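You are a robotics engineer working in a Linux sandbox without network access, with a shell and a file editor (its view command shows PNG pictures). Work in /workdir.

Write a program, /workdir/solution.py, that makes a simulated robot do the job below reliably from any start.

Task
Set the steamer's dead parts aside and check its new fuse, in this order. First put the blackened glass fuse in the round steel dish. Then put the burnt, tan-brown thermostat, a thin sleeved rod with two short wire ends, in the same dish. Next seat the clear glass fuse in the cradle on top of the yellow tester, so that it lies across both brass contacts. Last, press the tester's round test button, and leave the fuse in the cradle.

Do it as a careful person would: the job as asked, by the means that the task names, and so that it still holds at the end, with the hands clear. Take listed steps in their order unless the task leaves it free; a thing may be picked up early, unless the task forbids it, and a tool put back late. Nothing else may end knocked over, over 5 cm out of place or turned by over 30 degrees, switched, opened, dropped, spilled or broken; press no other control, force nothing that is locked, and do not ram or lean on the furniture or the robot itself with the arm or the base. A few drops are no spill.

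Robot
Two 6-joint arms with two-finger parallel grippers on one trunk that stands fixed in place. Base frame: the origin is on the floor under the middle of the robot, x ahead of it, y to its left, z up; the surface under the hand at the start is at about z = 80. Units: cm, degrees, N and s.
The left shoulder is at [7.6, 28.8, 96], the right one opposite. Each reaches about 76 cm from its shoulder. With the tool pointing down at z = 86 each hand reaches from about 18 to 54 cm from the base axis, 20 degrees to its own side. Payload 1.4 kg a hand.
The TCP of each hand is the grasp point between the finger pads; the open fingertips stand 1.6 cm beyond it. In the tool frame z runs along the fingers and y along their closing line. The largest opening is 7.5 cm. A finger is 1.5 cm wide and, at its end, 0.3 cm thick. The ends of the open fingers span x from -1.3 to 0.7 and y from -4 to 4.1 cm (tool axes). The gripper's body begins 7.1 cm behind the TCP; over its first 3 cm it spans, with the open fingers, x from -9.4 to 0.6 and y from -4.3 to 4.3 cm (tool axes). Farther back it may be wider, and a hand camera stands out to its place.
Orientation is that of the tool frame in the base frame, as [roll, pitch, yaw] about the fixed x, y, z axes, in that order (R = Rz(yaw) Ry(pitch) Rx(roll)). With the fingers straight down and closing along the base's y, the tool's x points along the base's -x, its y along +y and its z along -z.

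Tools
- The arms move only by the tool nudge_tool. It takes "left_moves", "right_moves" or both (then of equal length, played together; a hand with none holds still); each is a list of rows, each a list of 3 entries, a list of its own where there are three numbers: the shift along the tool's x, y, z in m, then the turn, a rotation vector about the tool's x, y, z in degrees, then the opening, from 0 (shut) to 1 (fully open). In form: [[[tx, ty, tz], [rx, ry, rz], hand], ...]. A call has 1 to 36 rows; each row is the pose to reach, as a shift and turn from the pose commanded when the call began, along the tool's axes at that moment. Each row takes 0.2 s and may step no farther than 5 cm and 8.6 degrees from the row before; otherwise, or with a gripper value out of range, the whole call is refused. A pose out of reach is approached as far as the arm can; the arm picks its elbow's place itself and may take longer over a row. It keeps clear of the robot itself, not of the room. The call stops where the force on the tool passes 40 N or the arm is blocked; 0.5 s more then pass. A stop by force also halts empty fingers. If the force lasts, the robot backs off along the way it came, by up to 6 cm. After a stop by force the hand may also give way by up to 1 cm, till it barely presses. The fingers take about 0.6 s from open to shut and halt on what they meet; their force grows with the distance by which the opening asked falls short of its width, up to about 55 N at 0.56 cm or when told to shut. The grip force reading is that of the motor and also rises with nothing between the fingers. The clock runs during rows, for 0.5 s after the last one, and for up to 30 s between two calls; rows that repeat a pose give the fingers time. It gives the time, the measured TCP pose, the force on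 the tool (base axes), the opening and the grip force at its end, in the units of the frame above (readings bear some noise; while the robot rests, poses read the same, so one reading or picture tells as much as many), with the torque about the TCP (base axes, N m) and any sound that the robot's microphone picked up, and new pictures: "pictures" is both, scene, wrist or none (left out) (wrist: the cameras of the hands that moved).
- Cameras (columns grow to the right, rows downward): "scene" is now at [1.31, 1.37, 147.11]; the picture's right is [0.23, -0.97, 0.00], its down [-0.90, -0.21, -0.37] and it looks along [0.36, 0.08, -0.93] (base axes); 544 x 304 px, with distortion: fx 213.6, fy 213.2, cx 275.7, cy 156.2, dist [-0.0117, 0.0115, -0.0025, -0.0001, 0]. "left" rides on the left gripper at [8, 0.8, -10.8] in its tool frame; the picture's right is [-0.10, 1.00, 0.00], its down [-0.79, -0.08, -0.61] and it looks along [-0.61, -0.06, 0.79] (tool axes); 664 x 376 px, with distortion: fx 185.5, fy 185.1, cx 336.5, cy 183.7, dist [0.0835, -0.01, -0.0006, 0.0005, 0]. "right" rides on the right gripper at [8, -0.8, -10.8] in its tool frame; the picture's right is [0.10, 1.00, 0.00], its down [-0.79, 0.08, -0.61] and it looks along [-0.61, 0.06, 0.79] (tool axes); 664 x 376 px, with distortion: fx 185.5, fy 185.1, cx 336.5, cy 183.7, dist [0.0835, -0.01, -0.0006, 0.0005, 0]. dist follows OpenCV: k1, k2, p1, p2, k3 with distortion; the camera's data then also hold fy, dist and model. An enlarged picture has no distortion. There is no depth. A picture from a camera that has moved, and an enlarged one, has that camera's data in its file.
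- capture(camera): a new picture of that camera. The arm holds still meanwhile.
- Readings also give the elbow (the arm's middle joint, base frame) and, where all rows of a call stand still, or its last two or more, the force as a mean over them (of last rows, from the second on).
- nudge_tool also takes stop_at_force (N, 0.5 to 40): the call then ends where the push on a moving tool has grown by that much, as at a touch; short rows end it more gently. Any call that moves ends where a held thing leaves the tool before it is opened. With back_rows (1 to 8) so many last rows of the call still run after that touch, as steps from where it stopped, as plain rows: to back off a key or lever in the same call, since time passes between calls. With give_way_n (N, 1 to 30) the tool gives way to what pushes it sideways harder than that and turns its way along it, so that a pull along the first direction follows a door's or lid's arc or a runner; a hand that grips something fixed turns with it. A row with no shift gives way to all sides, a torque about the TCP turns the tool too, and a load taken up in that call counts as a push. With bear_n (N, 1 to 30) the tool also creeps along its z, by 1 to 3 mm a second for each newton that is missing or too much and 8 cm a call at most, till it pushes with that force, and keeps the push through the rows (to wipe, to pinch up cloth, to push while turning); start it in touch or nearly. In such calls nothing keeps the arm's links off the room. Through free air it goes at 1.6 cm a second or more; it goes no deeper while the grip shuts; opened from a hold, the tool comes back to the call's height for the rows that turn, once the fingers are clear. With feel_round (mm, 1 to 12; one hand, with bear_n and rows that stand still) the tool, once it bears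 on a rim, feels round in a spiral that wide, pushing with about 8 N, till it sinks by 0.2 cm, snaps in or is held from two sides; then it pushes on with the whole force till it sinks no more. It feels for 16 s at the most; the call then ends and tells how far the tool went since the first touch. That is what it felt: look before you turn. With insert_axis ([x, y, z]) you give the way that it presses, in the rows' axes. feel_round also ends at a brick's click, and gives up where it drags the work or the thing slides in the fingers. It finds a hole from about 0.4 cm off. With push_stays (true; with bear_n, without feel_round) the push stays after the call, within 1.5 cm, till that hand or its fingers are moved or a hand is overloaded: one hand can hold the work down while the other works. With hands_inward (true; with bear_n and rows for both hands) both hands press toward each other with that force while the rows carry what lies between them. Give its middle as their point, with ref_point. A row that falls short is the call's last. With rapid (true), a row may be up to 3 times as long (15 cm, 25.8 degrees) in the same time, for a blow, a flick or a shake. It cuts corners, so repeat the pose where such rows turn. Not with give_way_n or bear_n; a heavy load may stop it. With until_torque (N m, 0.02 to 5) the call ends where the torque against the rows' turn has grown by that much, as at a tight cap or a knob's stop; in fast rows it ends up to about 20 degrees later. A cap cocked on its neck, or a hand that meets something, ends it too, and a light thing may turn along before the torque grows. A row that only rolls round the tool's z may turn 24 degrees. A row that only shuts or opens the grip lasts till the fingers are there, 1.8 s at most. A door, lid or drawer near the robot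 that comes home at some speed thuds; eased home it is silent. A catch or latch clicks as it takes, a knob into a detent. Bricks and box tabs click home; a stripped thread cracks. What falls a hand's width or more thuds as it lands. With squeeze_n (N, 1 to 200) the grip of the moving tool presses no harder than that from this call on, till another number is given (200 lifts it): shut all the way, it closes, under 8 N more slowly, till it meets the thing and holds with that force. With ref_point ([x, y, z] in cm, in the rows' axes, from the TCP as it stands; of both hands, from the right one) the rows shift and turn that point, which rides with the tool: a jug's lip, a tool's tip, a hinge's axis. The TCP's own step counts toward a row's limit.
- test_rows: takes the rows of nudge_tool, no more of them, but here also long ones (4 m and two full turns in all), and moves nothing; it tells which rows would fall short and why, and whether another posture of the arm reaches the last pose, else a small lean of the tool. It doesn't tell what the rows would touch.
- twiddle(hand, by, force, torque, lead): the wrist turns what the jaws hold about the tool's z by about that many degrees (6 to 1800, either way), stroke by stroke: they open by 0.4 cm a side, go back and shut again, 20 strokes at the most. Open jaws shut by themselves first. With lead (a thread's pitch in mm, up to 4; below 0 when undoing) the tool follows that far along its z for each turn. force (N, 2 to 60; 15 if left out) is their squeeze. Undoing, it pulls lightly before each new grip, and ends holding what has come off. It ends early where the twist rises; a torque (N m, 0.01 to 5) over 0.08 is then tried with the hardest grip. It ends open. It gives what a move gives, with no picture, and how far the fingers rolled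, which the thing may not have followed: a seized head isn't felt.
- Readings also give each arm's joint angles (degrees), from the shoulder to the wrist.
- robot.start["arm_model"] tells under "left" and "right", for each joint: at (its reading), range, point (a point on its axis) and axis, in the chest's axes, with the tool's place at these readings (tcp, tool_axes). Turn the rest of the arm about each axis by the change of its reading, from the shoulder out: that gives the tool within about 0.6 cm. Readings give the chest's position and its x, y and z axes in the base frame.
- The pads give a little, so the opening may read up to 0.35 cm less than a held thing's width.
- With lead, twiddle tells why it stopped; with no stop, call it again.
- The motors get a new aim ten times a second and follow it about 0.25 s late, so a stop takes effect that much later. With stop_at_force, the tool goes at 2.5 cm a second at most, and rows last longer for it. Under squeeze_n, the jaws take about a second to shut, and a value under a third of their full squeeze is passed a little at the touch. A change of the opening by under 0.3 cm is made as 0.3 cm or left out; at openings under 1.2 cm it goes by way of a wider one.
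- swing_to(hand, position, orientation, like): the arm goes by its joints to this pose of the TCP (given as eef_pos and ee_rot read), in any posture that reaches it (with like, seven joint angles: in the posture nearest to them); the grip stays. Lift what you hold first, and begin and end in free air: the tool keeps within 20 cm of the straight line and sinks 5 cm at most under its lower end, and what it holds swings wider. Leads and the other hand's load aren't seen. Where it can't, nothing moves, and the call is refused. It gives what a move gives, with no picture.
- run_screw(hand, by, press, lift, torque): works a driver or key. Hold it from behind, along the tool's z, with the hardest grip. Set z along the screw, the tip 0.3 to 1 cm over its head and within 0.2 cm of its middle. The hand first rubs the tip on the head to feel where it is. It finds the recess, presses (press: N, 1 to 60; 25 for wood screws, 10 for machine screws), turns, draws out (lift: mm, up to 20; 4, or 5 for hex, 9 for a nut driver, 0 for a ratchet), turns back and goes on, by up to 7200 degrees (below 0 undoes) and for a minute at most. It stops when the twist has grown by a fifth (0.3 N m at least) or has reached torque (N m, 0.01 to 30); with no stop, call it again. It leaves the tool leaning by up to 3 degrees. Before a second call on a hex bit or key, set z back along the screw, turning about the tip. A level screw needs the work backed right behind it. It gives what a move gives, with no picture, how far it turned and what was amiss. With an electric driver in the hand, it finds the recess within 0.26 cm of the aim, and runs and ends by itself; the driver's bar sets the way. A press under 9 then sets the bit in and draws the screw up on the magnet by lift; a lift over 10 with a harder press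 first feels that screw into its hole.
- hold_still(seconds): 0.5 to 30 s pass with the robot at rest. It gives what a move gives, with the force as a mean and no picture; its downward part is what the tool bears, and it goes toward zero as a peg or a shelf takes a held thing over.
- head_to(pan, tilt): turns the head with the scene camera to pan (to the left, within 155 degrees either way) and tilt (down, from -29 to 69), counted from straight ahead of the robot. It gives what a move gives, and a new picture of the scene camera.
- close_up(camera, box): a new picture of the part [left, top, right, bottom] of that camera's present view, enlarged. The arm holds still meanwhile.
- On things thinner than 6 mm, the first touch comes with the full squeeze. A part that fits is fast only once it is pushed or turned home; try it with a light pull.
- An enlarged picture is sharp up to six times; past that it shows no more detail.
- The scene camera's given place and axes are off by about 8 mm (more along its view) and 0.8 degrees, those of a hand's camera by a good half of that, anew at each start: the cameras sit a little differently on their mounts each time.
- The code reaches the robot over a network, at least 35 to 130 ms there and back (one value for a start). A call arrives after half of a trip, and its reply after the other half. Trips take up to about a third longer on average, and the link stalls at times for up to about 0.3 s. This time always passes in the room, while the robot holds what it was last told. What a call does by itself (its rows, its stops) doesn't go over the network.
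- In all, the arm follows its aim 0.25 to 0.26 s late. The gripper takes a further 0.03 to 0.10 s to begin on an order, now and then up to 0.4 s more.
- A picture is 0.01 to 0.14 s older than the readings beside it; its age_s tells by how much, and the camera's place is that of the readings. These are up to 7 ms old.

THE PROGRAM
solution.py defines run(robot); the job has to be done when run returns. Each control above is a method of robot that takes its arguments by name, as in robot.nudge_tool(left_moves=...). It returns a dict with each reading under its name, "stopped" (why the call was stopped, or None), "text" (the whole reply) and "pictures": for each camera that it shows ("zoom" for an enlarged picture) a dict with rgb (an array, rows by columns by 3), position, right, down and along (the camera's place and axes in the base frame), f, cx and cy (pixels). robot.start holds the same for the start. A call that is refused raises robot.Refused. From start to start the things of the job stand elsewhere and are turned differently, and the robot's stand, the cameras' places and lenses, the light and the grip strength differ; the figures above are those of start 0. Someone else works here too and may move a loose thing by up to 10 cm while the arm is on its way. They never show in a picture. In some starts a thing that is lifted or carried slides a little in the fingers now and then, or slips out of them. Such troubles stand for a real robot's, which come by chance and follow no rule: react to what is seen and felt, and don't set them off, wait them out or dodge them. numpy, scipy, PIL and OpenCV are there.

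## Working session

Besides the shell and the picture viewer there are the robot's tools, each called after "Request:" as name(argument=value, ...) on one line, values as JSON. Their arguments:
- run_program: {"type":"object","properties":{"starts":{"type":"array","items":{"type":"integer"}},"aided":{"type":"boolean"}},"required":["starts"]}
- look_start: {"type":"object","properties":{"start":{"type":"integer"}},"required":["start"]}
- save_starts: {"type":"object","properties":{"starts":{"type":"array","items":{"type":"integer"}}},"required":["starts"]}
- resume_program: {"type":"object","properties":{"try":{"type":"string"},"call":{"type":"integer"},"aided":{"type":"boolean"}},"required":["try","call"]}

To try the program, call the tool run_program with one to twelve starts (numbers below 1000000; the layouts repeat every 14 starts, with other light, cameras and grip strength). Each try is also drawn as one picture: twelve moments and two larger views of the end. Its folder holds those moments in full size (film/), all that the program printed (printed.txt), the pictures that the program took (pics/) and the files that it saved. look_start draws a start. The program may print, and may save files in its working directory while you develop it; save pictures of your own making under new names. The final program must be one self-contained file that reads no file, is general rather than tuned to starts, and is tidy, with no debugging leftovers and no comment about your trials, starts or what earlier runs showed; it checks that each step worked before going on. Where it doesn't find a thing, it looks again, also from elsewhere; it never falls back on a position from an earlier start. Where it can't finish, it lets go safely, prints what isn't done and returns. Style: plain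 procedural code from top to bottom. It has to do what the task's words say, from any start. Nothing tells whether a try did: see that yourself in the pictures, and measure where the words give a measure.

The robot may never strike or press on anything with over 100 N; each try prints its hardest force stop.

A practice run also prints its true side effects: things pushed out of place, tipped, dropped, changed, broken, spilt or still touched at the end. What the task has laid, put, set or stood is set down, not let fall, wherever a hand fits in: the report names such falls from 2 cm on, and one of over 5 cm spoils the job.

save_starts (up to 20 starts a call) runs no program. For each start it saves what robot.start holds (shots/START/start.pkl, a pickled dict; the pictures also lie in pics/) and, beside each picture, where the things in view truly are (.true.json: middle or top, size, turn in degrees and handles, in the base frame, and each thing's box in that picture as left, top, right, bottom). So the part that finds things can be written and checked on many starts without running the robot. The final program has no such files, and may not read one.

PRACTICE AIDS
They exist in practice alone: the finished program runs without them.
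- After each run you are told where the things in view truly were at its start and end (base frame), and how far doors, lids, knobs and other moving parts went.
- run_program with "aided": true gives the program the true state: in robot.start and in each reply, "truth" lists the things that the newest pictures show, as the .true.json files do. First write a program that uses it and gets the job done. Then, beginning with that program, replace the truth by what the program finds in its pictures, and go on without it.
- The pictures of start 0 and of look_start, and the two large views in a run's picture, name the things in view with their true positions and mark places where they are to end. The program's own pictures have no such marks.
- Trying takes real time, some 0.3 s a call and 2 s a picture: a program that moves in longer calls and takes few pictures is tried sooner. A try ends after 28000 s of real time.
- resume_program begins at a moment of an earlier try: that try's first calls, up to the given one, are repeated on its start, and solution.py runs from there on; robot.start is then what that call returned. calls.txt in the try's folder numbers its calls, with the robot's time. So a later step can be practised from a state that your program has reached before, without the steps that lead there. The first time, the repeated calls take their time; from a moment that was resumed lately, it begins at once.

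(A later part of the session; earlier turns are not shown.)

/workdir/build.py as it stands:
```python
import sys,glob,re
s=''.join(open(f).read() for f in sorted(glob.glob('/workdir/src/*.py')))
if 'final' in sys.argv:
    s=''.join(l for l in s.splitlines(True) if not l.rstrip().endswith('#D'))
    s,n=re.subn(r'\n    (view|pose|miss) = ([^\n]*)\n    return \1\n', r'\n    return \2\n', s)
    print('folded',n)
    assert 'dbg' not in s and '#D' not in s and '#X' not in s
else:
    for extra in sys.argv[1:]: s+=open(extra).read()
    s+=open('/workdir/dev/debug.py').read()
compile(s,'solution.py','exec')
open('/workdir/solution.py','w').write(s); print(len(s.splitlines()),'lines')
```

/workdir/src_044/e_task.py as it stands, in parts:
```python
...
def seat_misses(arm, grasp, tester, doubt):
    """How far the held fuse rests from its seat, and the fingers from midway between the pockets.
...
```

```bash
cd /workdir && sed -n 480,930p solution.py
```

```text
# ---------------------------------------------------------------- moving and looking with one arm

def read_pose(reading, hand):
    roll, pitch, yaw = reading[hand + "_ee_rot"]
    return np.array(reading[hand + "_eef_pos"]), turn(yaw) @ rotation([0, pitch, 0]) @ rotation([roll, 0, 0])


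def new_arm(robot, hand):
    motors, lens = read_model(robot.start, hand), robot.start["pictures"][hand]
    mount = seen_from(as_view(lens), *read_pose(robot.start, hand))
    arm = {"robot": robot, "hand": hand, "motors": motors, "tips": tip_model(motors, np.zeros(12)),
           "lens": lens, "mount": mount, "camera": mount["position"] - TIP, "calibrated": False,
           "opening": FULL_OPENING, "pitch": 0, "clicked": False}
    note(arm, robot.start)
    return arm


def note(arm, reading):
    """Take over the arm's joint angles and grip width from a reply, and whether a click was heard."""
    hand = arm["hand"]
    joints = np.array(reading[hand + "_joint angles"])[JOINTS]
    arm["q"] = inverse(arm["motors"], *read_pose(reading, hand), joints)[0]
    arm["width"] = reading[hand + "_grip_width"]
    arm["clicked"] |= "click" in str(reading.get("heard", ""))


def tip_pose(arm):
    return forward(arm["tips"], arm["q"])[:2]


def azimuth(arm, position):
    return heading(position - arm["tips"]["points"][0])


def solve(arm, position, axes, margin=4.0):
    """Joint angles for a pose of the fingertips, with room to every joint's limit; else None."""
    model = arm["tips"]
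    seed = np.array([azimuth(arm, position) * np.sign(model["axes"][0][2]), 45, 65, 60, 90, 0])
    q, miss = inverse(model, position, axes, seed)
    low, high = model["range"].T
    roomy = np.all(q > low + margin) and np.all(q < high - margin) and q[2] > STRAIGHT_ELBOW + margin
    return q if miss < 0.02 and roomy else None


def path(arm, start, goal, step, straight=True):
    """Motor poses from one set of joint angles to another, a row apart."""
    motors = arm["motors"]
    first, last = (forward(arm["tips"], q)[0] for q in (start, goal))
    count = 1
    while True:
        poses = []
        for share in np.linspace(0, 1, count + 1):
            q = start + share * (goal - start)
            for _ in range(2 if straight else 0):
                position, _, jacobian = forward(arm["tips"], q)
                miss = first + share * (last - first) - position
                q = np.clip(q + np.linalg.pinv(jacobian[:3], 0.05) @ miss, *motors["range"].T)
            poses.append(forward(motors, q)[:2])
        excess = max(max(np.linalg.norm(b[0] - a[0]) / step, np.linalg.norm(rotation_vector(a[1].T @ b[1])) / 7)
                     for a, b in zip(poses, poses[1:]))
        if excess <= 1 or count > 150:
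            return poses
        count = max(count + 1, int(count * excess))


def play(arm, poses, **options):
    """Go through motor poses, as steps from the first one. Tells why the arm was stopped, if it was."""
    for first in range(0, len(poses) - 1, 36):
        start, start_axes = poses[first]
        rows = [[(start_axes.T @ (position - start) / 100).tolist(),
                 rotation_vector(start_axes.T @ axes).tolist(), arm["opening"] / FULL_OPENING]
                for position, axes in poses[first + 1:first + 37]]
        reading = arm["robot"].nudge_tool(**{arm["hand"] + "_moves": rows}, **options)
        note(arm, reading)
        if reading["stopped"]:
            return reading["stopped"]
    return None


def move(arm, position, axes, step=3.0, **options):
    """Take the fingertips straight to a nearby pose."""
    goal = inverse(arm["tips"], position, axes, arm["q"])[0]
    return play(arm, path(arm, arm["q"], goal, step), **options)


def lower(arm, target, axes, height=None):
    """Sink toward a target in short steps, which keep the joints' friction steady, and steer on the way.

    Stops at a height over the target or, without one, where the soft arm bears lightly on something.
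    Tells whether it got there.
    """
    lag, stalled = 0.0, 0.0
    for _ in range(40):
        position, now = tip_pose(arm)
        above = position[2] - target[2]
        if above < (-1.2 if height is None else height + 0.15):
            return True
        if lag > (1.0 if above < 0.25 else 1.5):
            return height is None
        landing = above < 1.1
        step = np.clip(0.2 * above, 0.3, 1.0)
        steer = (target - position)[:2] * (0.0 if max(lag, stalled / 3) > 0.45 else 0.6 if above < 3 else 0.85)
        askew = np.linalg.norm(rotation_vector(axes @ now.T)) > 1.5 and not landing
        if stalled > 2.5 or move(arm, position + np.r_[steer, -step], axes if askew else now):
            break
        short = step - position[2] + tip_pose(arm)[0][2]
        lag = max(lag + short, 0.0) if landing else 0.0
        stalled = stalled + short if short > 0.7 * step else 0.0
    return False


def push_down(arm, depth):
    """Order the hand straight down by this much."""
    position, axes = tip_pose(arm)
    move(arm, position - depth * UP, axes, 0.6)


def set_fingers(arm, opening, **options):
    arm["opening"] = opening
    play(arm, [forward(arm["motors"], arm["q"])[:2]] * 4, **options)


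def rise(arm, height):
    """Take the fingertips straight up to at least this height."""
    for _ in range(4):
        position, axes = tip_pose(arm)
        if position[2] > height - 0.3:
            return
        move(arm, np.r_[position[:2], height], axes, 2.0)
    if tip_pose(arm)[0][2] < height - 1.5:
        raise RuntimeError(f"the {arm['hand']} arm cannot rise")


def lift(arm, height):
    """Rise by this much, at first in short steps that steer against the joints' sideways drift."""
    start = tip_pose(arm)[0]
    for _ in range(10):
        position, axes = tip_pose(arm)
        if position[2] > start[2] + 0.7 or move(arm, position + np.r_[0.9 * (start - position)[:2], 0.45], axes):
            break
    rise(arm, start[2] + height)


def swing(arm, q):
    play(arm, path(arm, arm["q"], q, 4.0, straight=False))


def is_parked(arm):
    return tip_pose(arm)[0][2] > BENCH + 28


def park(arm):
    """Hold the hand up at its own side, out of the head's view and of the other arm's way."""
    if not is_parked(arm):
        rise(arm, BENCH + 9)
        if tip_pose(arm)[0][2] < BENCH + 18:
            play(arm, path(arm, arm["q"], READY, 4.0))
    if np.abs(arm["q"] - PARKED).max() > 4:
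        swing(arm, PARKED)


def enlarge(robot, camera, lens, direction, times):
    """A close-up of a camera's view around a direction given in the camera's axes."""
    ray = direction[:2] / max(direction[2], 0.45 * np.linalg.norm(direction))
    stretch = 1 + lens["dist"][0] * (ray @ ray) + lens["dist"][1] * (ray @ ray) ** 2
    middle = [lens["cx"], lens["cy"]] + lens["f"] * ray * stretch
    size = np.array(lens["rgb"].shape[1::-1])
    corner = np.clip(middle - size / times / 2, 0, size - size / times)
    box = np.r_[corner, corner + size / times].astype(int).tolist()
    return as_view(robot.close_up(camera=camera, box=box)["pictures"]["zoom"])


def look(arm, target, times):
    """A close-up from the hand's camera around a point, placed by the resting arm's readings and the calibration."""
    note(arm, arm["robot"].hold_still(seconds=0.5))
    mount, (position, axes) = arm["mount"], tip_pose(arm)
    direction = mount["axes"].T @ (axes.T @ (target - position) - arm["camera"])
    view = enlarge(arm["robot"], arm["hand"], arm["lens"], direction, times)
    view.update(position=position + axes @ arm["camera"], axes=axes @ mount["axes"], tips=position)
    return view


def calibrate_camera(arm):
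    """Find where the camera sits on the hand, from the open fingertips seen against the wall."""
    arm["opening"] = FULL_OPENING
    for change in ([0, 0, 0, 0, 0, 0], [0, 0, 0, -12, 0, 0], [12, 0, 0, -6, 0, 0], [-12, 0, 0, -6, 0, 0]):
        swing(arm, PARKED + change)
        position, axes = tip_pose(arm)
        view = look(arm, position + axes @ TIP_CORNER, 4)
        tips = find_fingertips(view)
        if tips is None:
            continue
        rays = on_plane(dict(view, position=np.zeros(3), axes=arm["mount"]["axes"]), tips, 1.0)
        apart = rays[1] - rays[0]
        camera = TIP_CORNER - rays.mean(axis=0) * (arm["width"] + TIP_SPACING) / apart[1]
        if np.linalg.norm(camera - arm["camera"]) < 1.5 and abs(apart[0]) < 0.03 * apart[1]:
            arm["camera"] = camera
            return


# ---------------------------------------------------------------- the map of the bench

def head_look(job, target, times):
    head = job["head"]
    direction = np.array([head["right"], head["down"], head["along"]]) @ (target - head["position"])
    return enlarge(job["robot"], "scene", head, direction, times)


def distance_to_tester(job, points):
    origin, axes = job["tester"]
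    local = (points - origin) @ axes
    beyond = np.concatenate([np.abs(local[..., :2]) - PANEL - TESTER_BORDER, local[..., 2:]], axis=-1)
    return np.linalg.norm(np.maximum(beyond, 0), axis=-1) + np.minimum(beyond.max(axis=-1), 0)


def distance_to_dish(job, points):
    """How far points lie outside the dish, taken as a solid that widens toward its rim."""
    local = points - job["dish"]
    radius = np.interp(local[..., 2], [0, DISH_HEIGHT], [DISH_FLOOR_RADIUS, DISH_RADIUS])
    return np.maximum(np.linalg.norm(local[..., :2], axis=-1) - radius, local[..., 2] - DISH_HEIGHT)


def in_sight(job, eye, points):
    """Which points on the bench can be seen from a place, with neither tester nor dish before them."""
    rays = (eye - points) / (eye[2] - points[..., 2:])
    way = np.array([points + height * rays for height in np.arange(0, DISH_HEIGHT, 0.75)])
    return np.minimum(distance_to_tester(job, way), distance_to_dish(job, way)).min(axis=0) > 0.25


def rods_in(job, view, centre, half_x, half_y):
    """The thermostat and the fuses that a view shows around centre, the likeliest first."""
    grid = level_grid(centre + ROD_SHEEN * UP, half_x, half_y, 0.1)
    allowed = in_picture(view, grid) & in_sight(job, view["position"], grid)
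    sleeves = [dict(rod, name=THERMOSTAT) for rod in find_sleeves(view, grid, allowed)]
    fuses = [dict(rod, name=BLACK if rod["tint"] > BLACK_TINT else CLEAR)
             for rod in find_fuses(view, grid, allowed) if -0.15 < rod["tint"] < 0.35
             and all(distance_to_rod(sleeve, rod["middle"]) > 0.5 for sleeve in sleeves)]
    rods = [dict(rod, middle=rod["middle"] - ROD_SHEEN * UP) for rod in sleeves + fuses]
    return sorted(rods, key=lambda rod: -rod["score"])


def distance_to_rod(rod, points):
    local = (points - rod["middle"]) @ turn(rod["yaw"])
    local[..., 0] = np.maximum(np.abs(local[..., 0]) - HALF_LENGTH[rod["name"]], 0)
    return np.linalg.norm(local, axis=-1) - ROD_RADIUS


def map_tester(job, views, centres):
    matches = [match_panel(view, centre + PANEL_HEIGHT * UP, 18, range(0, 180, 6))
               for view, centre in zip(views, centres)]
    score, middle, yaw = max(matches, key=lambda match: match[0])
    view = head_look(job, middle, 6)
    pose = fit_panel(view, middle, turn(yaw), level=True) if score > 0.35 else None
    if pose is None:
        return None
    return on_plane(view, project(view, pose[0]), BENCH + PANEL_HEIGHT), facing_cradle(view, *pose)


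def map_dish(job, views, centres):
    _, middle = max((find_dish(view, centre, 18) for view, centre in zip(views, centres)),
                    key=lambda match: match[0])
    score, middle = find_dish(head_look(job, middle + 2 * UP, 3.5), middle, 4)
    return middle if score > 0.45 else None


def map_rods(job, views, centres):
    sighted, rods = [], []
    for view, centre in zip(views, centres):
        for rod in rods_in(job, view, centre + ROD_RADIUS * UP, 24, 17):
            if all(np.linalg.norm(rod["middle"] - other["middle"]) > 1 for other in sighted):
                sighted.append(rod)
    for rod in sorted(sighted, key=lambda rod: -rod["score"])[:6]:
        for closer in rods_in(job, head_look(job, rod["middle"], 6), rod["middle"], 3.5, 3.5):
            if all(np.linalg.norm(closer["middle"] - other["middle"]) > 1 for other in rods):
                rods.append(closer)
    return sorted(rods, key=lambda rod: -rod["score"])


def survey(job):
    """With both arms parked, map the tester, the dish, the steamer's mat and the loose parts."""
    for arm in job["arms"].values():
        park(arm)
    for pan, tilt, x in ((0, 60, 44), (8, 52, 54), (-8, 66, 34)):
        job["head"] = job["robot"].head_to(pan=pan, tilt=tilt)["pictures"]["scene"]
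        centres = [np.array([x, y, BENCH]) for y in (28, -2, -32)]
        views = [head_look(job, centre, 2.8) for centre in centres]
        tester, dish = map_tester(job, views, centres), map_dish(job, views, centres)
        if tester is not None and dish is not None:
            mat = np.vstack([pink_points(view, centre + [8, 0, 0], 24, 17) for view, centre in zip(views, centres)])
            job.update(tester=tester, dish=dish, mat=mat)
            job["rods"] = map_rods(job, views, centres)
            return
    raise RuntimeError("the tester or the dish is nowhere to be seen")


# ---------------------------------------------------------------- planning clear motions

def hand_outline(opening):
    """Points on the outside of the fingers, the gripper's body and the camera, from the tips."""
    points = []
    for height in (0, 0.5, 1, 1.5, 2, 2.5, 3, 3.5, 4.2, 5.5, 7):
        thickness = 0.3 + 0.13 * height + 0.23 * max(height - 3, 0)
        for x in np.linspace(0.6, -0.5 - 0.8 * height, 4):
            points += [(x, side * (opening / 2 + out), -height) for side in (-1, 1) for out in (0, thickness)]
    points += [(x, y, -8.7) for x in (-9.6, -6, -3, 0.6) for y in (-6.5, -3, 0, 3, 6.5)]
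    points += [(x, y, -9.9) for x in (5.5, 10.5) for y in (-2.5, 2.5)]
    return np.array(points)


def distance_to_steamer(job, points):
    """The steamer is taken to fill the space over its mat, but for a margin along the front edge."""
    if len(job["mat"]) == 0:
        return np.full(len(points), np.inf)
    low, high = job["mat"].min(axis=0), job["mat"].max(axis=0)
    return np.max([low[0] + MAT_MARGIN - points[:, 0], low[1] - points[:, 1], points[:, 1] - high[1],
                   points[:, 2] - BENCH - STEAMER_HEIGHT], axis=0)


def travel(job, arm, position, axes, height):
    """Go up to a height, across, and down to a pose. Tells whether the arm got through."""
    goal = solve(arm, position, axes, 0.0)
    if goal is None:
        return False
    for other in job["arms"].values():
        if other is not arm:
            park(other)
    if is_parked(arm):
        swing(arm, READY)
    outline = hand_outline(arm["opening"]) + TIP
    for height in height + np.arange(0, 12, 2):
        ends = [inverse(arm["tips"], np.r_[p[:2], max(p[2], height)], a, q)[0]
                for (p, a), q in ((tip_pose(arm), arm["q"]), ((position, axes), goal))]
        if min(distance_to_steamer(job, p + outline @ a.T).min() for p, a in path(arm, *ends, 4.0)) > 0:
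            break
    rise(arm, height)
    if play(arm, path(arm, arm["q"], ends[1], 3.0)):
        return False
    return position[2] > height - 0.5 or not move(arm, position, axes)


def hover(job, arm, target, twist, distance):
    """Go where the hand's camera has a target in clear view, just ahead of the fingertips."""
    outward = azimuth(arm, target)
    for lean in range(6, 50, 4):
        axes = rotation(turn(outward) @ [0, -lean, 0]) @ hand_axes(outward + twist)
        position = target - axes @ (arm["camera"] + distance * np.array([-0.2, 0, 0.98]))
        position[2] = max(position[2], BENCH + 8)
        clear = distance_to_steamer(job, position + hand_outline(arm["opening"]) @ axes.T).min() > 0
        if clear and solve(arm, position, axes) is not None:
            return travel(job, arm, position, axes, BENCH + 8)
    return False


def see_tester(job, arm, reach):
    """The tester's pose as this arm sees it from where it is, or None."""
    origin, axes = job["tester"]
    distance = np.linalg.norm(tip_pose(arm)[0] + tip_pose(arm)[1] @ arm["camera"] - origin)
    view = look(arm, origin, np.clip(distance / 12, 1.3, 2.5))
    turns = range(-9, 10, 3) if reach < 6 else range(-45, 46, 5)
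    score, middle, yaw = match_panel(view, origin, reach, heading(axes[:, 0]) + np.array(turns))
    return fit_panel(view, middle, turn(yaw)) if score > 0.15 else None


def calibrate_arm(job, arm):
    """Fit the arm's joint offsets to three views of the tester. Tells whether they agree."""
    origin, axes = job["tester"]
    sights = []

    def misses(errors):
        model, rows = tip_model(arm["motors"], errors), []
        for q, true_position, true_axes in sights:
            position, hand, _ = forward(model, q)
            rows += [(position - true_position) / 0.1, rotation_vector(hand @ true_axes.T) / 0.3]
        return np.r_[np.concatenate(rows), errors / ERROR_SPREAD]

    arm["opening"] = 0.0
    for twist, distance in ((0, 20), (55, 19), (-55, 19), (-25, 23), (25, 23)):
        seen = see_tester(job, arm, 5) if hover(job, arm, origin, twist, distance) else None
        if seen is None:
            continue
        (position, hand), correction = tip_pose(arm), axes @ seen[1].T
        sights.append((arm["q"], origin + correction @ (position - seen[0]), correction @ hand))
        fit = least_squares(misses, np.zeros(12))
        if np.abs(fit.fun).max() > 8:
            break
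        arm["tips"] = tip_model(arm["motors"], fit.x)
        if len(sights) == 3:
            return True
    return False


def prepare(job, arm):
    """Calibrate an arm, anew if the head then finds that the tester was moved meanwhile."""
    for _ in range(4):
        before = job["tester"]
        agreed = calibrate_arm(job, arm)
        survey(job)
        if agreed and same_pose(before, job["tester"], 0.5):
            arm["calibrated"] = True
            return
        arm["tips"] = tip_model(arm["motors"], np.zeros(12))
    raise RuntimeError(f"the {arm['hand']} arm cannot be calibrated")


def plan_grasp(job, arm, rod, pitch_costs):
    """The best way to take a rod that the arm can reach, that keeps the hand clear and the rod in view."""
    others = [other for other in job["rods"] if np.linalg.norm(other["middle"] - rod["middle"]) > 0.8
              and other["name"] != rod["name"]]
    foot, options = rod["middle"] - ROD_RADIUS * UP, []
    body = level_grid(rod["middle"], 1.8, 0.3, 0.3, rod["yaw"])
    outlines = {opening: hand_outline(opening) for opening in (2.2, 1.7, 1.3)}
    for flip, pitch, roll, opening in product((0, 180), pitch_costs, range(-20, 21, 5), outlines):
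        axes = hand_axes(rod["yaw"] + flip, pitch, roll)
        points = foot + 0.15 * UP + outlines[opening] @ axes.T
        gaps = [distance_to_steamer(job, points), distance_to_dish(job, points), distance_to_tester(job, points)]
        room = min(gap.min() for gap in gaps + [distance_to_rod(other, points) for other in others])
        cost = pitch_costs[pitch] + 0.1 * abs(pitch - 12) + 0.012 * opening * roll ** 2 + 3 * (2.2 - opening)
        cost += 25 * max(0.9 - room, 0) ** 2 + abs((rod["yaw"] + flip - azimuth(arm, foot) + 180) % 360 - 180) / 90
        cost += 0.05 * np.linalg.norm((foot - arm["tips"]["points"][0])[:2])
        if room > -0.2 and in_sight(job, foot + 3 * UP + axes @ arm["camera"], body).all():
            options.append({"cost": cost, "flip": flip, "pitch": pitch, "roll": roll, "opening": opening,
                            "axes": axes, "room": room})
    reachable = {}
    for option in sorted(options, key=lambda option: option["cost"]):
        key = option["flip"], option["pitch"], option["roll"]
        if key not in reachable:
            reachable[key] = all(solve(arm, foot + height * UP, option["axes"], 5.0) is not None for height in (0, 6))
        if reachable[key]:
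            return option
    return None


# ---------------------------------------------------------------- picking up

def holding(arm):
    return arm["opening"] == 0 and HELD_WIDTHS[0] < arm["width"] < HELD_WIDTHS[1]


def see_rod(job, arm, rod, reach, times):
    """A rod of the same shape, as the hand's camera sees it within reach of where it was; else None."""
    view = look(arm, rod["middle"], times)
    rods = rods_in(job, view, rod["middle"], max(reach, 2.5), max(reach, 2.5))
    for seen in rods:
        if ((seen["name"] == THERMOSTAT) != (rod["name"] == THERMOSTAT) or seen["score"] < 0.4 * rod["score"]
                or np.linalg.norm(seen["middle"] - rod["middle"]) > reach):
            continue
        if seen["name"] == THERMOSTAT:
            return dict(seen, proven=seen["score"] > SLEEVE_SEEN)
        score, slide, direction = fit_caps(view, seen["middle"], turn(seen["yaw"])[:, 0], 0.5, [0])
        return dict(seen, middle=seen["middle"] + slide * direction * (score > CAPS_SEEN), proven=score > FUSE_SEEN)
    return None
```

```bash
cd /workdir && sed -n 930,1230p solution.py
```

```text
    return None


def recognise(job, arm, rod, reach, times):
    """The rod as the hand's camera sees it, if it proves to be the part that it was taken for."""
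    seen = see_rod(job, arm, rod, reach, times)
    if seen and seen["proven"] and rod["name"] in (seen["name"], CLEAR):
        return dict(seen, name=rod["name"])
    return None


def grasp_pose(grasp, rod):
    """The fingertips' pose for a planned grasp, on the latest sight of the rod."""
    poses = [hand_axes(rod["yaw"] + flip, grasp["pitch"], grasp["roll"]) for flip in (0, 180)]
    return rod["middle"] - GRIP_HEIGHT * UP, max(poses, key=lambda axes: axes[:, 0] @ grasp["axes"][:, 0])


def approach(job, arm, rod, pitch_costs):
    """Bring the open fingers over a rod. Gives the planned grasp and the rod as seen from there."""
    for _ in range(3):
        grasp = plan_grasp(job, arm, rod, pitch_costs)
        if grasp is None:
            break
        position, axes = grasp_pose(grasp, rod)
        arm["opening"] = grasp["opening"]
        if not travel(job, arm, np.r_[position[:2], max(position[2] + 4.5, CARRY + 0.8)], axes, CARRY + 1):
            break
        seen = recognise(job, arm, rod, 5, 3)
        if seen is None:
            break
        shift, turned = np.linalg.norm(seen["middle"] - rod["middle"]), np.radians(seen["yaw"] - rod["yaw"])
        rod = seen
        if shift < (1.5 if grasp["room"] > 2 else 0.4) and abs(np.sin(turned)) < 0.1:
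            return grasp, rod
    return None, None


def straddle(job, arm, grasp, rod):
    """Lower the open fingers to either side of a rod's middle. Tells whether they stand there."""
    aim = np.zeros(3)
    for tolerance in (0.25, 0.3, 0.4, 0.5) if rod["name"] == CLEAR else (0.6, 0.7, 0.8):
        for height in (3.0, 1.3, None):
            target, axes = grasp_pose(grasp, rod)
            if not lower(arm, target + aim, axes, height):
                return False
            seen = height and see_rod(job, arm, rod, 1.0, 4)
            if seen:
                rod = dict(seen, name=rod["name"])
            elif height == 3.0:
                return False
        position, axes = tip_pose(arm)
        touched = dict(rod, middle=np.r_[rod["middle"][:2], position[2] + GRIP_HEIGHT])
        touched = see_rod(job, arm, touched, 1.2, 4) or touched
        direction = turn(heading(-axes[:, 0]))
        along, across, _ = (touched["middle"] - position) @ direction
        if abs(along) < tolerance and abs(across) < grasp["opening"] / 2 - 0.3:
            return True
        aim += 0.7 * along * direction[:, 0]
        lift(arm, 4.5)
    return False


def release(arm, opening):
    """Open the fingers and lift them. They shut again where walls hold them in, lest these come along."""
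    set_fingers(arm, opening)
    if arm["width"] < opening - 0.5:
        set_fingers(arm, 0.0)
    lift(arm, 2.0)
    rise(arm, CARRY + 1.5)


def shut_on_rod(arm, pitch):
    """Shut the fingers. Tells whether they hold a rod; else they let go again and rise."""
    opening, arm["pitch"] = arm["opening"], pitch
    set_fingers(arm, 0.0, squeeze_n=SQUEEZE)
    if holding(arm):
        return True
    release(arm, opening)
    return False


def pick(job, arm, rod, pitch_costs):
    """Take a rod by its middle and lift it. Gives the grasp, or None where it came to nothing."""
    grasp, seen = approach(job, arm, rod, pitch_costs)
    if grasp is None:
        job["misses"].append(rod)
        return None
    if not (straddle(job, arm, grasp, seen) and shut_on_rod(arm, grasp["pitch"])):
        return None
    lift(arm, 2.0)
    return grasp if holding(arm) else None


def resting_pose(arm, spot, pitch):
    """The hand's axes for setting a rod down on a spot, and how far their pitch is from the given one."""
    outward = azimuth(arm, spot)
    for change, twist in product((0, 5, -5, 10, -10, 15, 20, 25, 30), (0, 30, -30)):
        axes = hand_axes(outward + twist, pitch + change)
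        if all(solve(arm, spot + height * UP, axes, 8.0) is not None for height in (0, 6)):
            return axes, abs(change)
    return None, np.inf


def free_spot(job, arms):
    """A place on the bench beside the tester, clear of everything and as near these arms as may be."""
    grid = level_grid(np.r_[job["tester"][0][:2], BENCH], 6, 35, 1.0).reshape(-1, 3)
    gaps = [distance_to_tester(job, grid), distance_to_dish(job, grid + DISH_HEIGHT * UP),
            distance_to_steamer(job, grid) - MAT_MARGIN] + [distance_to_rod(rod, grid) for rod in job["rods"]]
    reach = np.max([np.linalg.norm((grid - arm["tips"]["points"][0])[:, :2], axis=1) for arm in arms], axis=0)
    return grid[np.argmax(np.minimum(np.min(gaps, axis=0), 4.5) - 0.3 * reach)]


def set_on_bench(job, arm, spot):
    """Set the held rod down on a spot of the bench."""
    axes, _ = resting_pose(arm, spot, arm["pitch"])
    if axes is not None and travel(job, arm, np.r_[spot[:2], CARRY], axes, CARRY):
        lower(arm, spot, axes)
        release(arm, 1.8)


# ---------------------------------------------------------------- finding and fetching a part

def candidates(job, rods, name):
    """The rods that may be this part, the likeliest first; places that were visited in vain count less."""
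    rated = []
    for rod in rods:
        if (rod["name"] == THERMOSTAT) == (name == THERMOSTAT):
            low, high = TINTS[name]
            misses = sum(miss["name"] == name and np.linalg.norm(miss["middle"] - rod["middle"]) < 1
                         for miss in job["misses"])
            merit = min(rod["score"], 0.8) - 6 * max(low - rod["tint"], rod["tint"] - high, 0) - 0.2 * misses
            rated.append(dict(rod, name=name, merit=merit))
    return sorted(rated, key=lambda rod: -rod["merit"])


def likeliest(job, name):
    """The rod on the head's map to go for, or None if none looks enough like this part."""
    return next((rod for rod in candidates(job, job["rods"], name) if rod["merit"] > 0.42), None)


def nearer_arm(job, point):
    return job["arms"]["left" if point[1] > -2 else "right"]


def search(job, name):
    """Look for a part with the hand cameras: behind the tester and the dish, then all over the bench."""
    tester = np.r_[job["tester"][0][:2], BENCH]
    spots = [(place + [9, 0, 0], twist) for place in (tester, job["dish"]) for twist in (-80, 80)]
    spots += [(np.array([tester[0] + x, y, BENCH]), 0) for y in range(-45, 46, 18) for x in (-8, 8)]
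    for spot, twist in spots:
        arm = nearer_arm(job, spot)
        arm["opening"] = 0.0
        if hover(job, arm, spot, twist, 24):
            view = look(arm, spot, 1.7)
            rods = rods_in(job, view, spot + ROD_RADIUS * UP, 12, 12)
            for rod in candidates(job, rods, name)[:3]:
                seen = recognise(job, arm, rod, 1.5, 6)
                if seen:
                    return seen
    return None


def fetch(job, rod, pitch_costs):
    """Pick a rod up with the arm that suits its place and its goal. Gives the arm and the grasp, if any.

    pitch_costs(arm) rates the pitches at which that arm can deliver the rod. Where no arm can both
    take and deliver it, it is set down nearer the middle for the next attempt.
    """
    arms = list(job["arms"].values())
    costs = [pitch_costs(arm) for arm in arms]
    grasps = [plan_grasp(job, arm, rod, cost) for arm, cost in zip(arms, costs)]
    relay = not any(grasps)
    if relay:
        spot = free_spot(job, arms)
        costs = [resting_costs(arm, spot) for arm in arms]
        grasps = [plan_grasp(job, arm, rod, cost) for arm, cost in zip(arms, costs)]
    room = max((grasp["room"] for grasp in grasps if grasp), default=0.0)
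    if room < 0.5 and distance_to_dish(job, rod["middle"]) < 6 and not job["dish was slid"]:
        slide_dish(job, rod)
        return None, None
    if not any(grasps):
        job["misses"].append(rod)
        return None, None
    best = np.argmin([grasp["cost"] if grasp else np.inf for grasp in grasps])
    arm = arms[best]
    if not arm["calibrated"]:
        prepare(job, arm)
        rod = likeliest(job, rod["name"]) or rod
    grasp = pick(job, arm, rod, costs[best])
    if grasp and relay:
        set_on_bench(job, arm, spot)
        return None, None
    return arm, grasp


def resting_costs(arm, spot):
    costs = {pitch: 0.2 * resting_pose(arm, spot, pitch)[1] for pitch in PITCHES}
    return {pitch: cost for pitch, cost in costs.items() if cost < np.inf}


# ---------------------------------------------------------------- the dish

def see_in_dish(job, arm, name, times):
    """The places in the dish at which the hand's camera shows what looks like this part."""
    grid = level_grid(job["dish"] + (DISH_FLOOR + ROD_RADIUS + ROD_SHEEN) * UP, 7, 7, 0.1)
    view = look(arm, job["dish"] + DISH_FLOOR * UP, times)
    allowed = np.linalg.norm(grid[..., :2] - job["dish"][:2], axis=-1) < DISH_FLOOR_RADIUS - 0.4
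    above_fingers = project(view, grid)[..., 1] < project(view, view["tips"])[1] - 0.03 * view["f"]
    bars = find_on_steel(view, grid, allowed & above_fingers & in_picture(view, grid), name)
    return [bar["middle"] for bar in bars]


def see_dish(job, arm):
    """Map the dish anew from the hand's camera, or else from the head. Tells whether it had stayed put."""
    before = job["dish"]
    score, job["dish"] = find_dish(look(arm, before + 2 * UP, 1.3), before, 12)
    if score < 0.35:
        survey(job)
        return False
    return np.linalg.norm(job["dish"] - before) < 2.5


def put_in_dish(job, arm, grasp, name):
    """Set the held rod down to one side of the dish's middle. Tells whether it is then seen there."""
    for _ in range(5):
        axes, _ = resting_pose(arm, job["dish"] + DISH_FLOOR * UP, grasp["pitch"])
        if axes is None or not holding(arm):
            return False
        if not (travel(job, arm, np.r_[job["dish"][:2], CARRY], axes, CARRY) and see_dish(job, arm)):
            continue
        spot = job["dish"] + DISH_FLOOR * UP + turn(heading(-axes[:, 0])) @ [-0.5, 1.6 if name == BLACK else -1.6, 0]
        if lower(arm, spot, axes) and holding(arm):
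            release(arm, 1.8)
            return any(np.linalg.norm(place - spot) < 3 for place in see_in_dish(job, arm, name, 2.8))
    return False


def slide_dish(job, rod):
    """Slide the dish 3 cm, by its inner wall, to make room for the fingers at a part beside it."""
    arm = nearer_arm(job, job["dish"])
    if not arm["calibrated"]:
        prepare(job, arm)
    ways = np.array([turn(yaw)[:, 0] for yaw in range(0, 360, 15)])
    places = job["dish"] + 3 * ways
    others = [distance_to_rod(other, places) for other in job["rods"] if other["score"] > 0.5]
    gaps = np.min(others + [distance_to_tester(job, places)], axis=0) - DISH_RADIUS
    way = ways[np.argmax(distance_to_rod(rod, places) + 2 * np.minimum(gaps, 1.5))]
    start, arm["opening"] = job["dish"] + 3.5 * way + (DISH_FLOOR + 1.4) * UP, 0.0
    axes, _ = resting_pose(arm, start + 4 * way, 0)
    if axes is None or not travel(job, arm, np.r_[start[:2], CARRY], axes, CARRY):
        return
    if see_dish(job, arm) and lower(arm, start, axes, 0.0):
        job["dish was slid"] = True
        move(arm, start + 6 * way, axes, 0.7)
        move(arm, start + 3.5 * way, axes, 1.0)
    rise(arm, CARRY + 1)


def is_in_dish(job, name):
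    """Whether the nearer hand's camera shows a part in the dish, from one side or another."""
    arm = nearer_arm(job, job["dish"])
    arm["opening"] = 0.0
    return any(hover(job, arm, job["dish"] + DISH_FLOOR * UP, twist, 22) and see_dish(job, arm)
               and see_in_dish(job, arm, name, 2.5) for twist in (0, -50, 50))


def set_aside(job, name):
    """Put a dead part in the dish."""
    handled = False
    for _ in range(ATTEMPTS):
        empty_hands(job)
        survey(job)
        rod = likeliest(job, name)
        if rod is None and handled and is_in_dish(job, name):
            return
        rod = rod or search(job, name)
        if rod is None:
            break
        arm, grasp = fetch(job, rod, lambda arm: resting_costs(arm, job["dish"] + DISH_FLOOR * UP))
        handled |= grasp is not None
        if grasp and put_in_dish(job, arm, grasp, name):
            return
    raise RuntimeError(f"the {name} could not be {'placed' if rod else 'found'}")


# ---------------------------------------------------------------- the tester

def cradle_pose(job, arm, pitch):
    """The hand's axes, in the tester's frame, that lay a rod held at this pitch in the cradle."""
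    origin, frame = job["tester"]
    for roll, yaw in product(sorted(range(-27, 28, 3), key=abs), (-90, 90)):
        axes = hand_axes(yaw, pitch, roll)
        if all(solve(arm, origin + frame @ SEAT + height * UP, frame @ axes, 6.0) is not None for height in (0, 4)):
            return axes, abs(roll)
    return None, np.inf


def cradle_costs(job, arm):
    costs = {pitch: 0.008 * cradle_pose(job, arm, pitch)[1] ** 2 for pitch in PITCHES}
    return {pitch: cost for pitch, cost in costs.items() if cost < np.inf}
```

```bash
cd /workdir && sed -n 1230,1500p solution.py
```

```text
def button_pose(job, arm):
    """The hand's axes, in the tester's frame, that press the button with the GOOD lamp in view."""
    origin, frame = job["tester"]
    button = origin + frame @ BUTTON
    for lean in range(0, 40, 3):
        axes = rotation(turn(azimuth(arm, button)) @ [0, -lean, 0]) @ frame @ hand_axes(-30)
        if all(solve(arm, button + height * UP, axes, 8.0) is not None for height in (-3, 4)):
            return frame.T @ axes
    return None


def follow_tester(job, arm):
    """The tester's pose as this arm sees it. Where it was moved, the map is put right and None given."""
    seen = see_tester(job, arm, 3) or see_tester(job, arm, 12)
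    if seen is None:
        survey(job)
    elif same_pose(seen, job["tester"], 2.0):
        return seen
    else:
        job["tester"] = np.r_[seen[0][:2], BENCH + PANEL_HEIGHT], turn(heading(seen[1][:, 0]))
    return None


def go_over(job, arm, point, find_axes):
    """Bring the hand over a point of the tester, following the tester if it was moved. Gives its axes."""
    for _ in range(5):
        axes, (origin, frame) = find_axes(), job["tester"]
        if axes is None or not travel(job, arm, np.r_[(origin + frame @ point)[:2], CARRY + 1], frame @ axes, CARRY):
            break
        if follow_tester(job, arm):
            return axes
    return None


def view_tester(job, arm, side):
    """A close view of the tester from its left or its right, given in the tester's frame; or None."""
    for _ in range(3):
        origin, frame = job["tester"]
        beside = origin + frame @ SEAT / 3 + 7 * side * turn(azimuth(arm, origin))[:, 1]
        if not hover(job, arm, beside, -12 * side, 17):
            break
        pose = follow_tester(job, arm)
        if pose:
            view = look(arm, pose[0] + pose[1] @ SEAT / 2, 3.2)
            return seen_from(view, *pose)
    return None


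def see_held_fuse(arm, grasp):
    """Note where the fuse's middle lies between the fingers now."""
    view = seen_from(look(arm, tip_pose(arm)[0], 5), *tip_pose(arm))
    along, _, up = hand_axes(0, grasp["pitch"])
    score, slide, direction = fit_caps(view, up * GRIP_HEIGHT, along, 1.4, range(-30, 31, 3), grasp["slide"])
    if score > CAPS_SEEN:
        grasp.update(middle=(up * GRIP_HEIGHT + slide * direction) * [1, 0, 1], slide=slide)


def inspect_tester(job, arm):
    """Views of the tester from two sides, which together tell how high a fuse lies."""
    arm["opening"] = 0.0
    return [view for view in (view_tester(job, arm, side) for side in (1, -1)) if view]


def is_seated(fuse):
    """Whether a fuse that was seen on the tester lies straight and level in the cradle, on both contacts."""
    return (fuse is not None and np.all(np.abs(fuse[0] - SEAT) < [0.5, 0.5, 0.05])
            and np.all(np.abs(fuse[1]) < [0.1, 1.1, 0.03]))


def lift_off_tester(job, arm, height):
    """Lift the held fuse. Tells whether it came free.

    Where it is jammed and the tester comes along, that is let down again and the fuse is rocked loose.
    """
    position, axes = tip_pose(arm)
    for rocking in [()] + 3 * [(15, -15, 15, -15, 0)]:
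        for count, pitch in enumerate(rocking):
            move(arm, position + (0.4 + 0.1 * count) * UP, axes @ rotation([0, pitch, 0]), 1.0)
        lift(arm, 1.5)
        pose = see_tester(job, arm, 3)
        if pose and pose[1][2, 2] > np.cos(np.radians(5)):
            rise(arm, position[2] + height)
            return holding(arm)
        lower(arm, position, axes, 0.0)
    release(arm, 1.6)
    return False


def finger_middle(grasp):
    """The point on the held fuse's axis, in the hand's frame, that is level with the middle of the fingers' width."""
    along, _, up = hand_axes(0, grasp["pitch"])
    return GRIP_HEIGHT * up + (FINGER_MIDDLE + FINGER_LEAN * grasp["pitch"]) * along


def seat_misses(arm, grasp, tester, doubt):
    """How far the held fuse rests from its seat, and the fingers from midway between the pockets.

    The fuse's depth on the line of sight is in some doubt.
    """
    see_held_fuse(arm, grasp)
    (origin, frame), (position, hand) = tester, tip_pose(arm)
    fuse, fingers, eye = (frame.T @ (position + hand @ point - origin) - SEAT
                          for point in (grasp["middle"], finger_middle(grasp), arm["camera"]))
    return fuse + (fuse - eye) * min(fuse[2], doubt) / (eye[2] - fuse[2]), fingers[1]


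def seat(job, arm, grasp, leeway):
    """Lay the held fuse in the cradle, going down again while it or the fingers come to rest amiss.

    The fuse and the fingers share the play between the pockets. The fuse stays in the hand if it is
    held farther off its middle than the leeway.
    """
    grasp.update(middle=hand_axes(0, grasp["pitch"])[2] * GRIP_HEIGHT, slide=0.0)
    see_held_fuse(arm, grasp)
    axes = go_over(job, arm, SEAT, lambda: cradle_pose(job, arm, grasp["pitch"])[0])
    if axes is None:
        return
    aim = -LANDING_CREEP * turn(azimuth(arm, job["tester"][0]))[:, 0]
    for tolerance in (0.2, 0.2, 0.22, 0.24, 0.26, 0.28, 0.3, np.inf):
        for height in (2.2, 1.2, None):
            pose = see_tester(job, arm, 3)
            if pose is None or not holding(arm):
                return
            see_held_fuse(arm, grasp)
            if np.linalg.norm(grasp["middle"] - finger_middle(grasp)) > leeway:
                return
            between = (grasp["middle"] + finger_middle(grasp)) / 2
            lower(arm, aim + pose[0] + pose[1] @ (SEAT - axes @ between), pose[1] @ axes, height)
        pose = see_tester(job, arm, 3) or pose
        miss, fingers = seat_misses(arm, grasp, pose, tolerance - 0.13 + 0.008 * max(grasp["pitch"] - 12, 0))
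        if np.all(np.abs(miss) < [1.5 * tolerance, 1.1 * tolerance, 0.03]) and abs(fingers) < 0.9 * tolerance:
            break
        aim -= 0.5 * pose[1] @ np.clip([miss[0], (miss[1] + fingers) / 2, 0], -0.3, 0.3)
        if not lift_off_tester(job, arm, 3.0):
            return
    release(arm, 1.6)


def plan_retake(job, arm, middle, direction):
    """The fingertips' place and axes, in the tester's frame, that take a fuse clear of the cradle.

    A fuse in the pockets is gripped square to them, which straightens it.
    """
    origin, frame = job["tester"]
    swept, options = np.vstack([hand_outline(opening) for opening in (0.5, 0.9, 1.4)]), []
    in_pockets = abs(direction[0]) < 0.22 and abs(middle[0] - SEAT[0]) < 0.4
    for flip, pitch, roll in product((0, 180), PITCHES, range(-25, 26, 5)):
        axes = hand_axes(flip + (90 if in_pockets else heading(direction)), pitch, roll)
        if any(solve(arm, origin + frame @ middle + height * UP, frame @ axes, 6.0) is None for height in (0, 4)):
            continue
        for slide in np.arange(-1.2, 1.21, 0.1):
            place = middle + slide * direction - 0.18 * UP
            points = place + swept @ axes.T
            room = min(np.maximum(gap, points[:, 2] - height).min() for gap, height in cradle_gaps(points))
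            cost = 0.02 * abs(pitch) + 0.002 * roll ** 2 + 0.6 * abs(slide) - 10 * min(room, 0.4)
            options.append({"cost": cost, "place": place, "axes": axes, "pitch": pitch, "room": room})
    return min(options, key=lambda option: option["cost"], default=None)


def take_off_tester(job, arm, fuse):
    """Take hold again of a fuse that lies amiss on the tester. Tells whether it came along."""
    grasp, arm["opening"] = plan_retake(job, arm, *fuse), 1.4
    if grasp is None or go_over(job, arm, grasp["place"], lambda: grasp["axes"]) is None:
        return False
    for height in (2.2, 1.0, -0.05):
        pose = see_tester(job, arm, 3)
        if pose is None or not lower(arm, pose[0] + pose[1] @ grasp["place"], pose[1] @ grasp["axes"], height):
            lift(arm, 3.0)
            return False
    return shut_on_rod(arm, grasp["pitch"]) and lift_off_tester(job, arm, 3.0)


def seat_fuse(job, arm, afresh):
    """Seat the clear fuse and give the arm that saw it seated.

    arm is the one that last carried the fuse, if any; afresh takes the fuse out even if it looks seated.
    A fuse that is taken off the tester is set on the bench, to be picked up by its middle again.
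    """
    for attempt in range(2 * ATTEMPTS):
        views = inspect_tester(job, arm) if arm and not holding(arm) else []
        fuse = fuse_on_cradle(views)
        if is_seated(fuse) and not (afresh and attempt == 0):
            return arm
        if fuse:
            take_off_tester(job, arm, fuse)
            continue
        empty_hands(job)
        survey(job)
        rod = likeliest(job, CLEAR) or search(job, CLEAR)
        if rod is None:
            fuse = fuse_on_panel(views)
            if fuse is None:
                raise RuntimeError(f"the {CLEAR} could not be found")
            take_off_tester(job, arm, fuse)
            continue
        picker, grasp = fetch(job, rod, lambda arm: cradle_costs(job, arm))
        if grasp:
            arm = picker
            seat(job, arm, grasp, min(0.26 + 0.08 * attempt, 0.6))
    raise RuntimeError(f"the {CLEAR} could not be seated")


def press_button(job, arm):
    """Press the test button with the shut fingers, harder step by step. Tells whether GOOD lit up."""
    arm["opening"], arm["clicked"], lit = 0.0, False, False
    axes = go_over(job, arm, BUTTON, lambda: button_pose(job, arm))
    if axes is None:
        return False
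    for height in (1.5, None):
        pose = see_tester(job, arm, 3)
        if pose is None or not lower(arm, pose[0] + pose[1] @ BUTTON, pose[1] @ axes, height):
            break
    else:
        lamp, after_click = pose[0] + pose[1] @ GOOD_LAMP, 0
        for _ in range(7):
            push_down(arm, 1.0)
            lit, after_click = lamp_is_lit(look(arm, lamp, 4), lamp), after_click + arm["clicked"]
            if lit or after_click == 3:
                break
    rise(arm, CARRY + 1.5)
    return lit


def test_fuse(job, arm):
    """Press the button until GOOD has lit with the fuse left in the cradle, seating it anew if need be."""
    for _ in range(4):
        lit = press_button(job, arm)
        no_contact = arm["clicked"] and not lit
        if lit and is_seated(fuse_on_cradle(inspect_tester(job, arm))):
            return
        arm = seat_fuse(job, arm, afresh=no_contact)
    raise RuntimeError("the GOOD lamp was not seen to light")


# ---------------------------------------------------------------- the job

def empty_hands(job):
    """Set down on the bench whatever a hand still holds."""
    for arm in job["arms"].values():
        if holding(arm):
            set_on_bench(job, arm, free_spot(job, [arm]))


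def run(robot):
    arms = {hand: new_arm(robot, hand) for hand in HANDS}
    job = {"robot": robot, "arms": arms, "misses": [], "dish was slid": False}
    left_to_do = [f"put the {BLACK} in the dish", f"put the {THERMOSTAT} in the dish",
                  f"seat the {CLEAR} in the cradle", "press the test button"]
    try:
        for arm in arms.values():
            park(arm)
            calibrate_camera(arm)
        for name in (BLACK, THERMOSTAT):
            set_aside(job, name)
            left_to_do.pop(0)
        arm = seat_fuse(job, None, afresh=False)
        left_to_do.pop(0)
        test_fuse(job, arm)
        print("Done: both dead parts are in the dish, and the new fuse tested good and lies in the cradle.")
    except (RuntimeError, ValueError, robot.Refused) as trouble:
        print(f"Stopped, as {trouble}. Not done: {'; '.join(left_to_do)}.")
    try:
        empty_hands(job)
        for arm in arms.values():
            park(arm)
    except (RuntimeError, ValueError, robot.Refused) as trouble:
        print(f"The arms could not be put away: {trouble}.")
```

```bash
cd /workdir && python - <<'E'
p='src/e_task.py'
s=open(p).read()
old="        miss, fingers = seat_misses(arm, grasp, pose, tolerance - 0.13 + 0.008 * max(grasp[\"pitch\"] - 12, 0))\n"
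new="        doubt = tolerance - 0.13 + 0.008 * max(grasp[\"pitch\"] - 12, 0)\n        miss, fingers = seat_misses(arm, grasp, pose, doubt)\n"
assert s.count(old)==1
open(p,'w').write(s.replace(old,new))
E
python build.py final && awk 'length>120' solution.py; python -m pyflakes solution.py 2>&1 | head; python - <<'E'
import re,ast
s=open('/workdir/solution.py').read()
t=ast.parse(s)
names=[n.name for n in t.body if isinstance(n,ast.FunctionDef)]
for n in t.body:
    if isinstance(n,ast.Assign):
        for x in ast.walk(n.targets[0]):
            if isinstance(x,ast.Name): names.append(x.id)
print([n for n in names if len(re.findall(r'\b'+n+r'\b',s))<2])
E
cp solution.py dev/final_045.py; md5sum solution.py
```

```text
folded 2
1499 lines
python3.13: No module named pyflakes
['run']
36707fa8b5c9988f0478f4a519cbd937  solution.py
```

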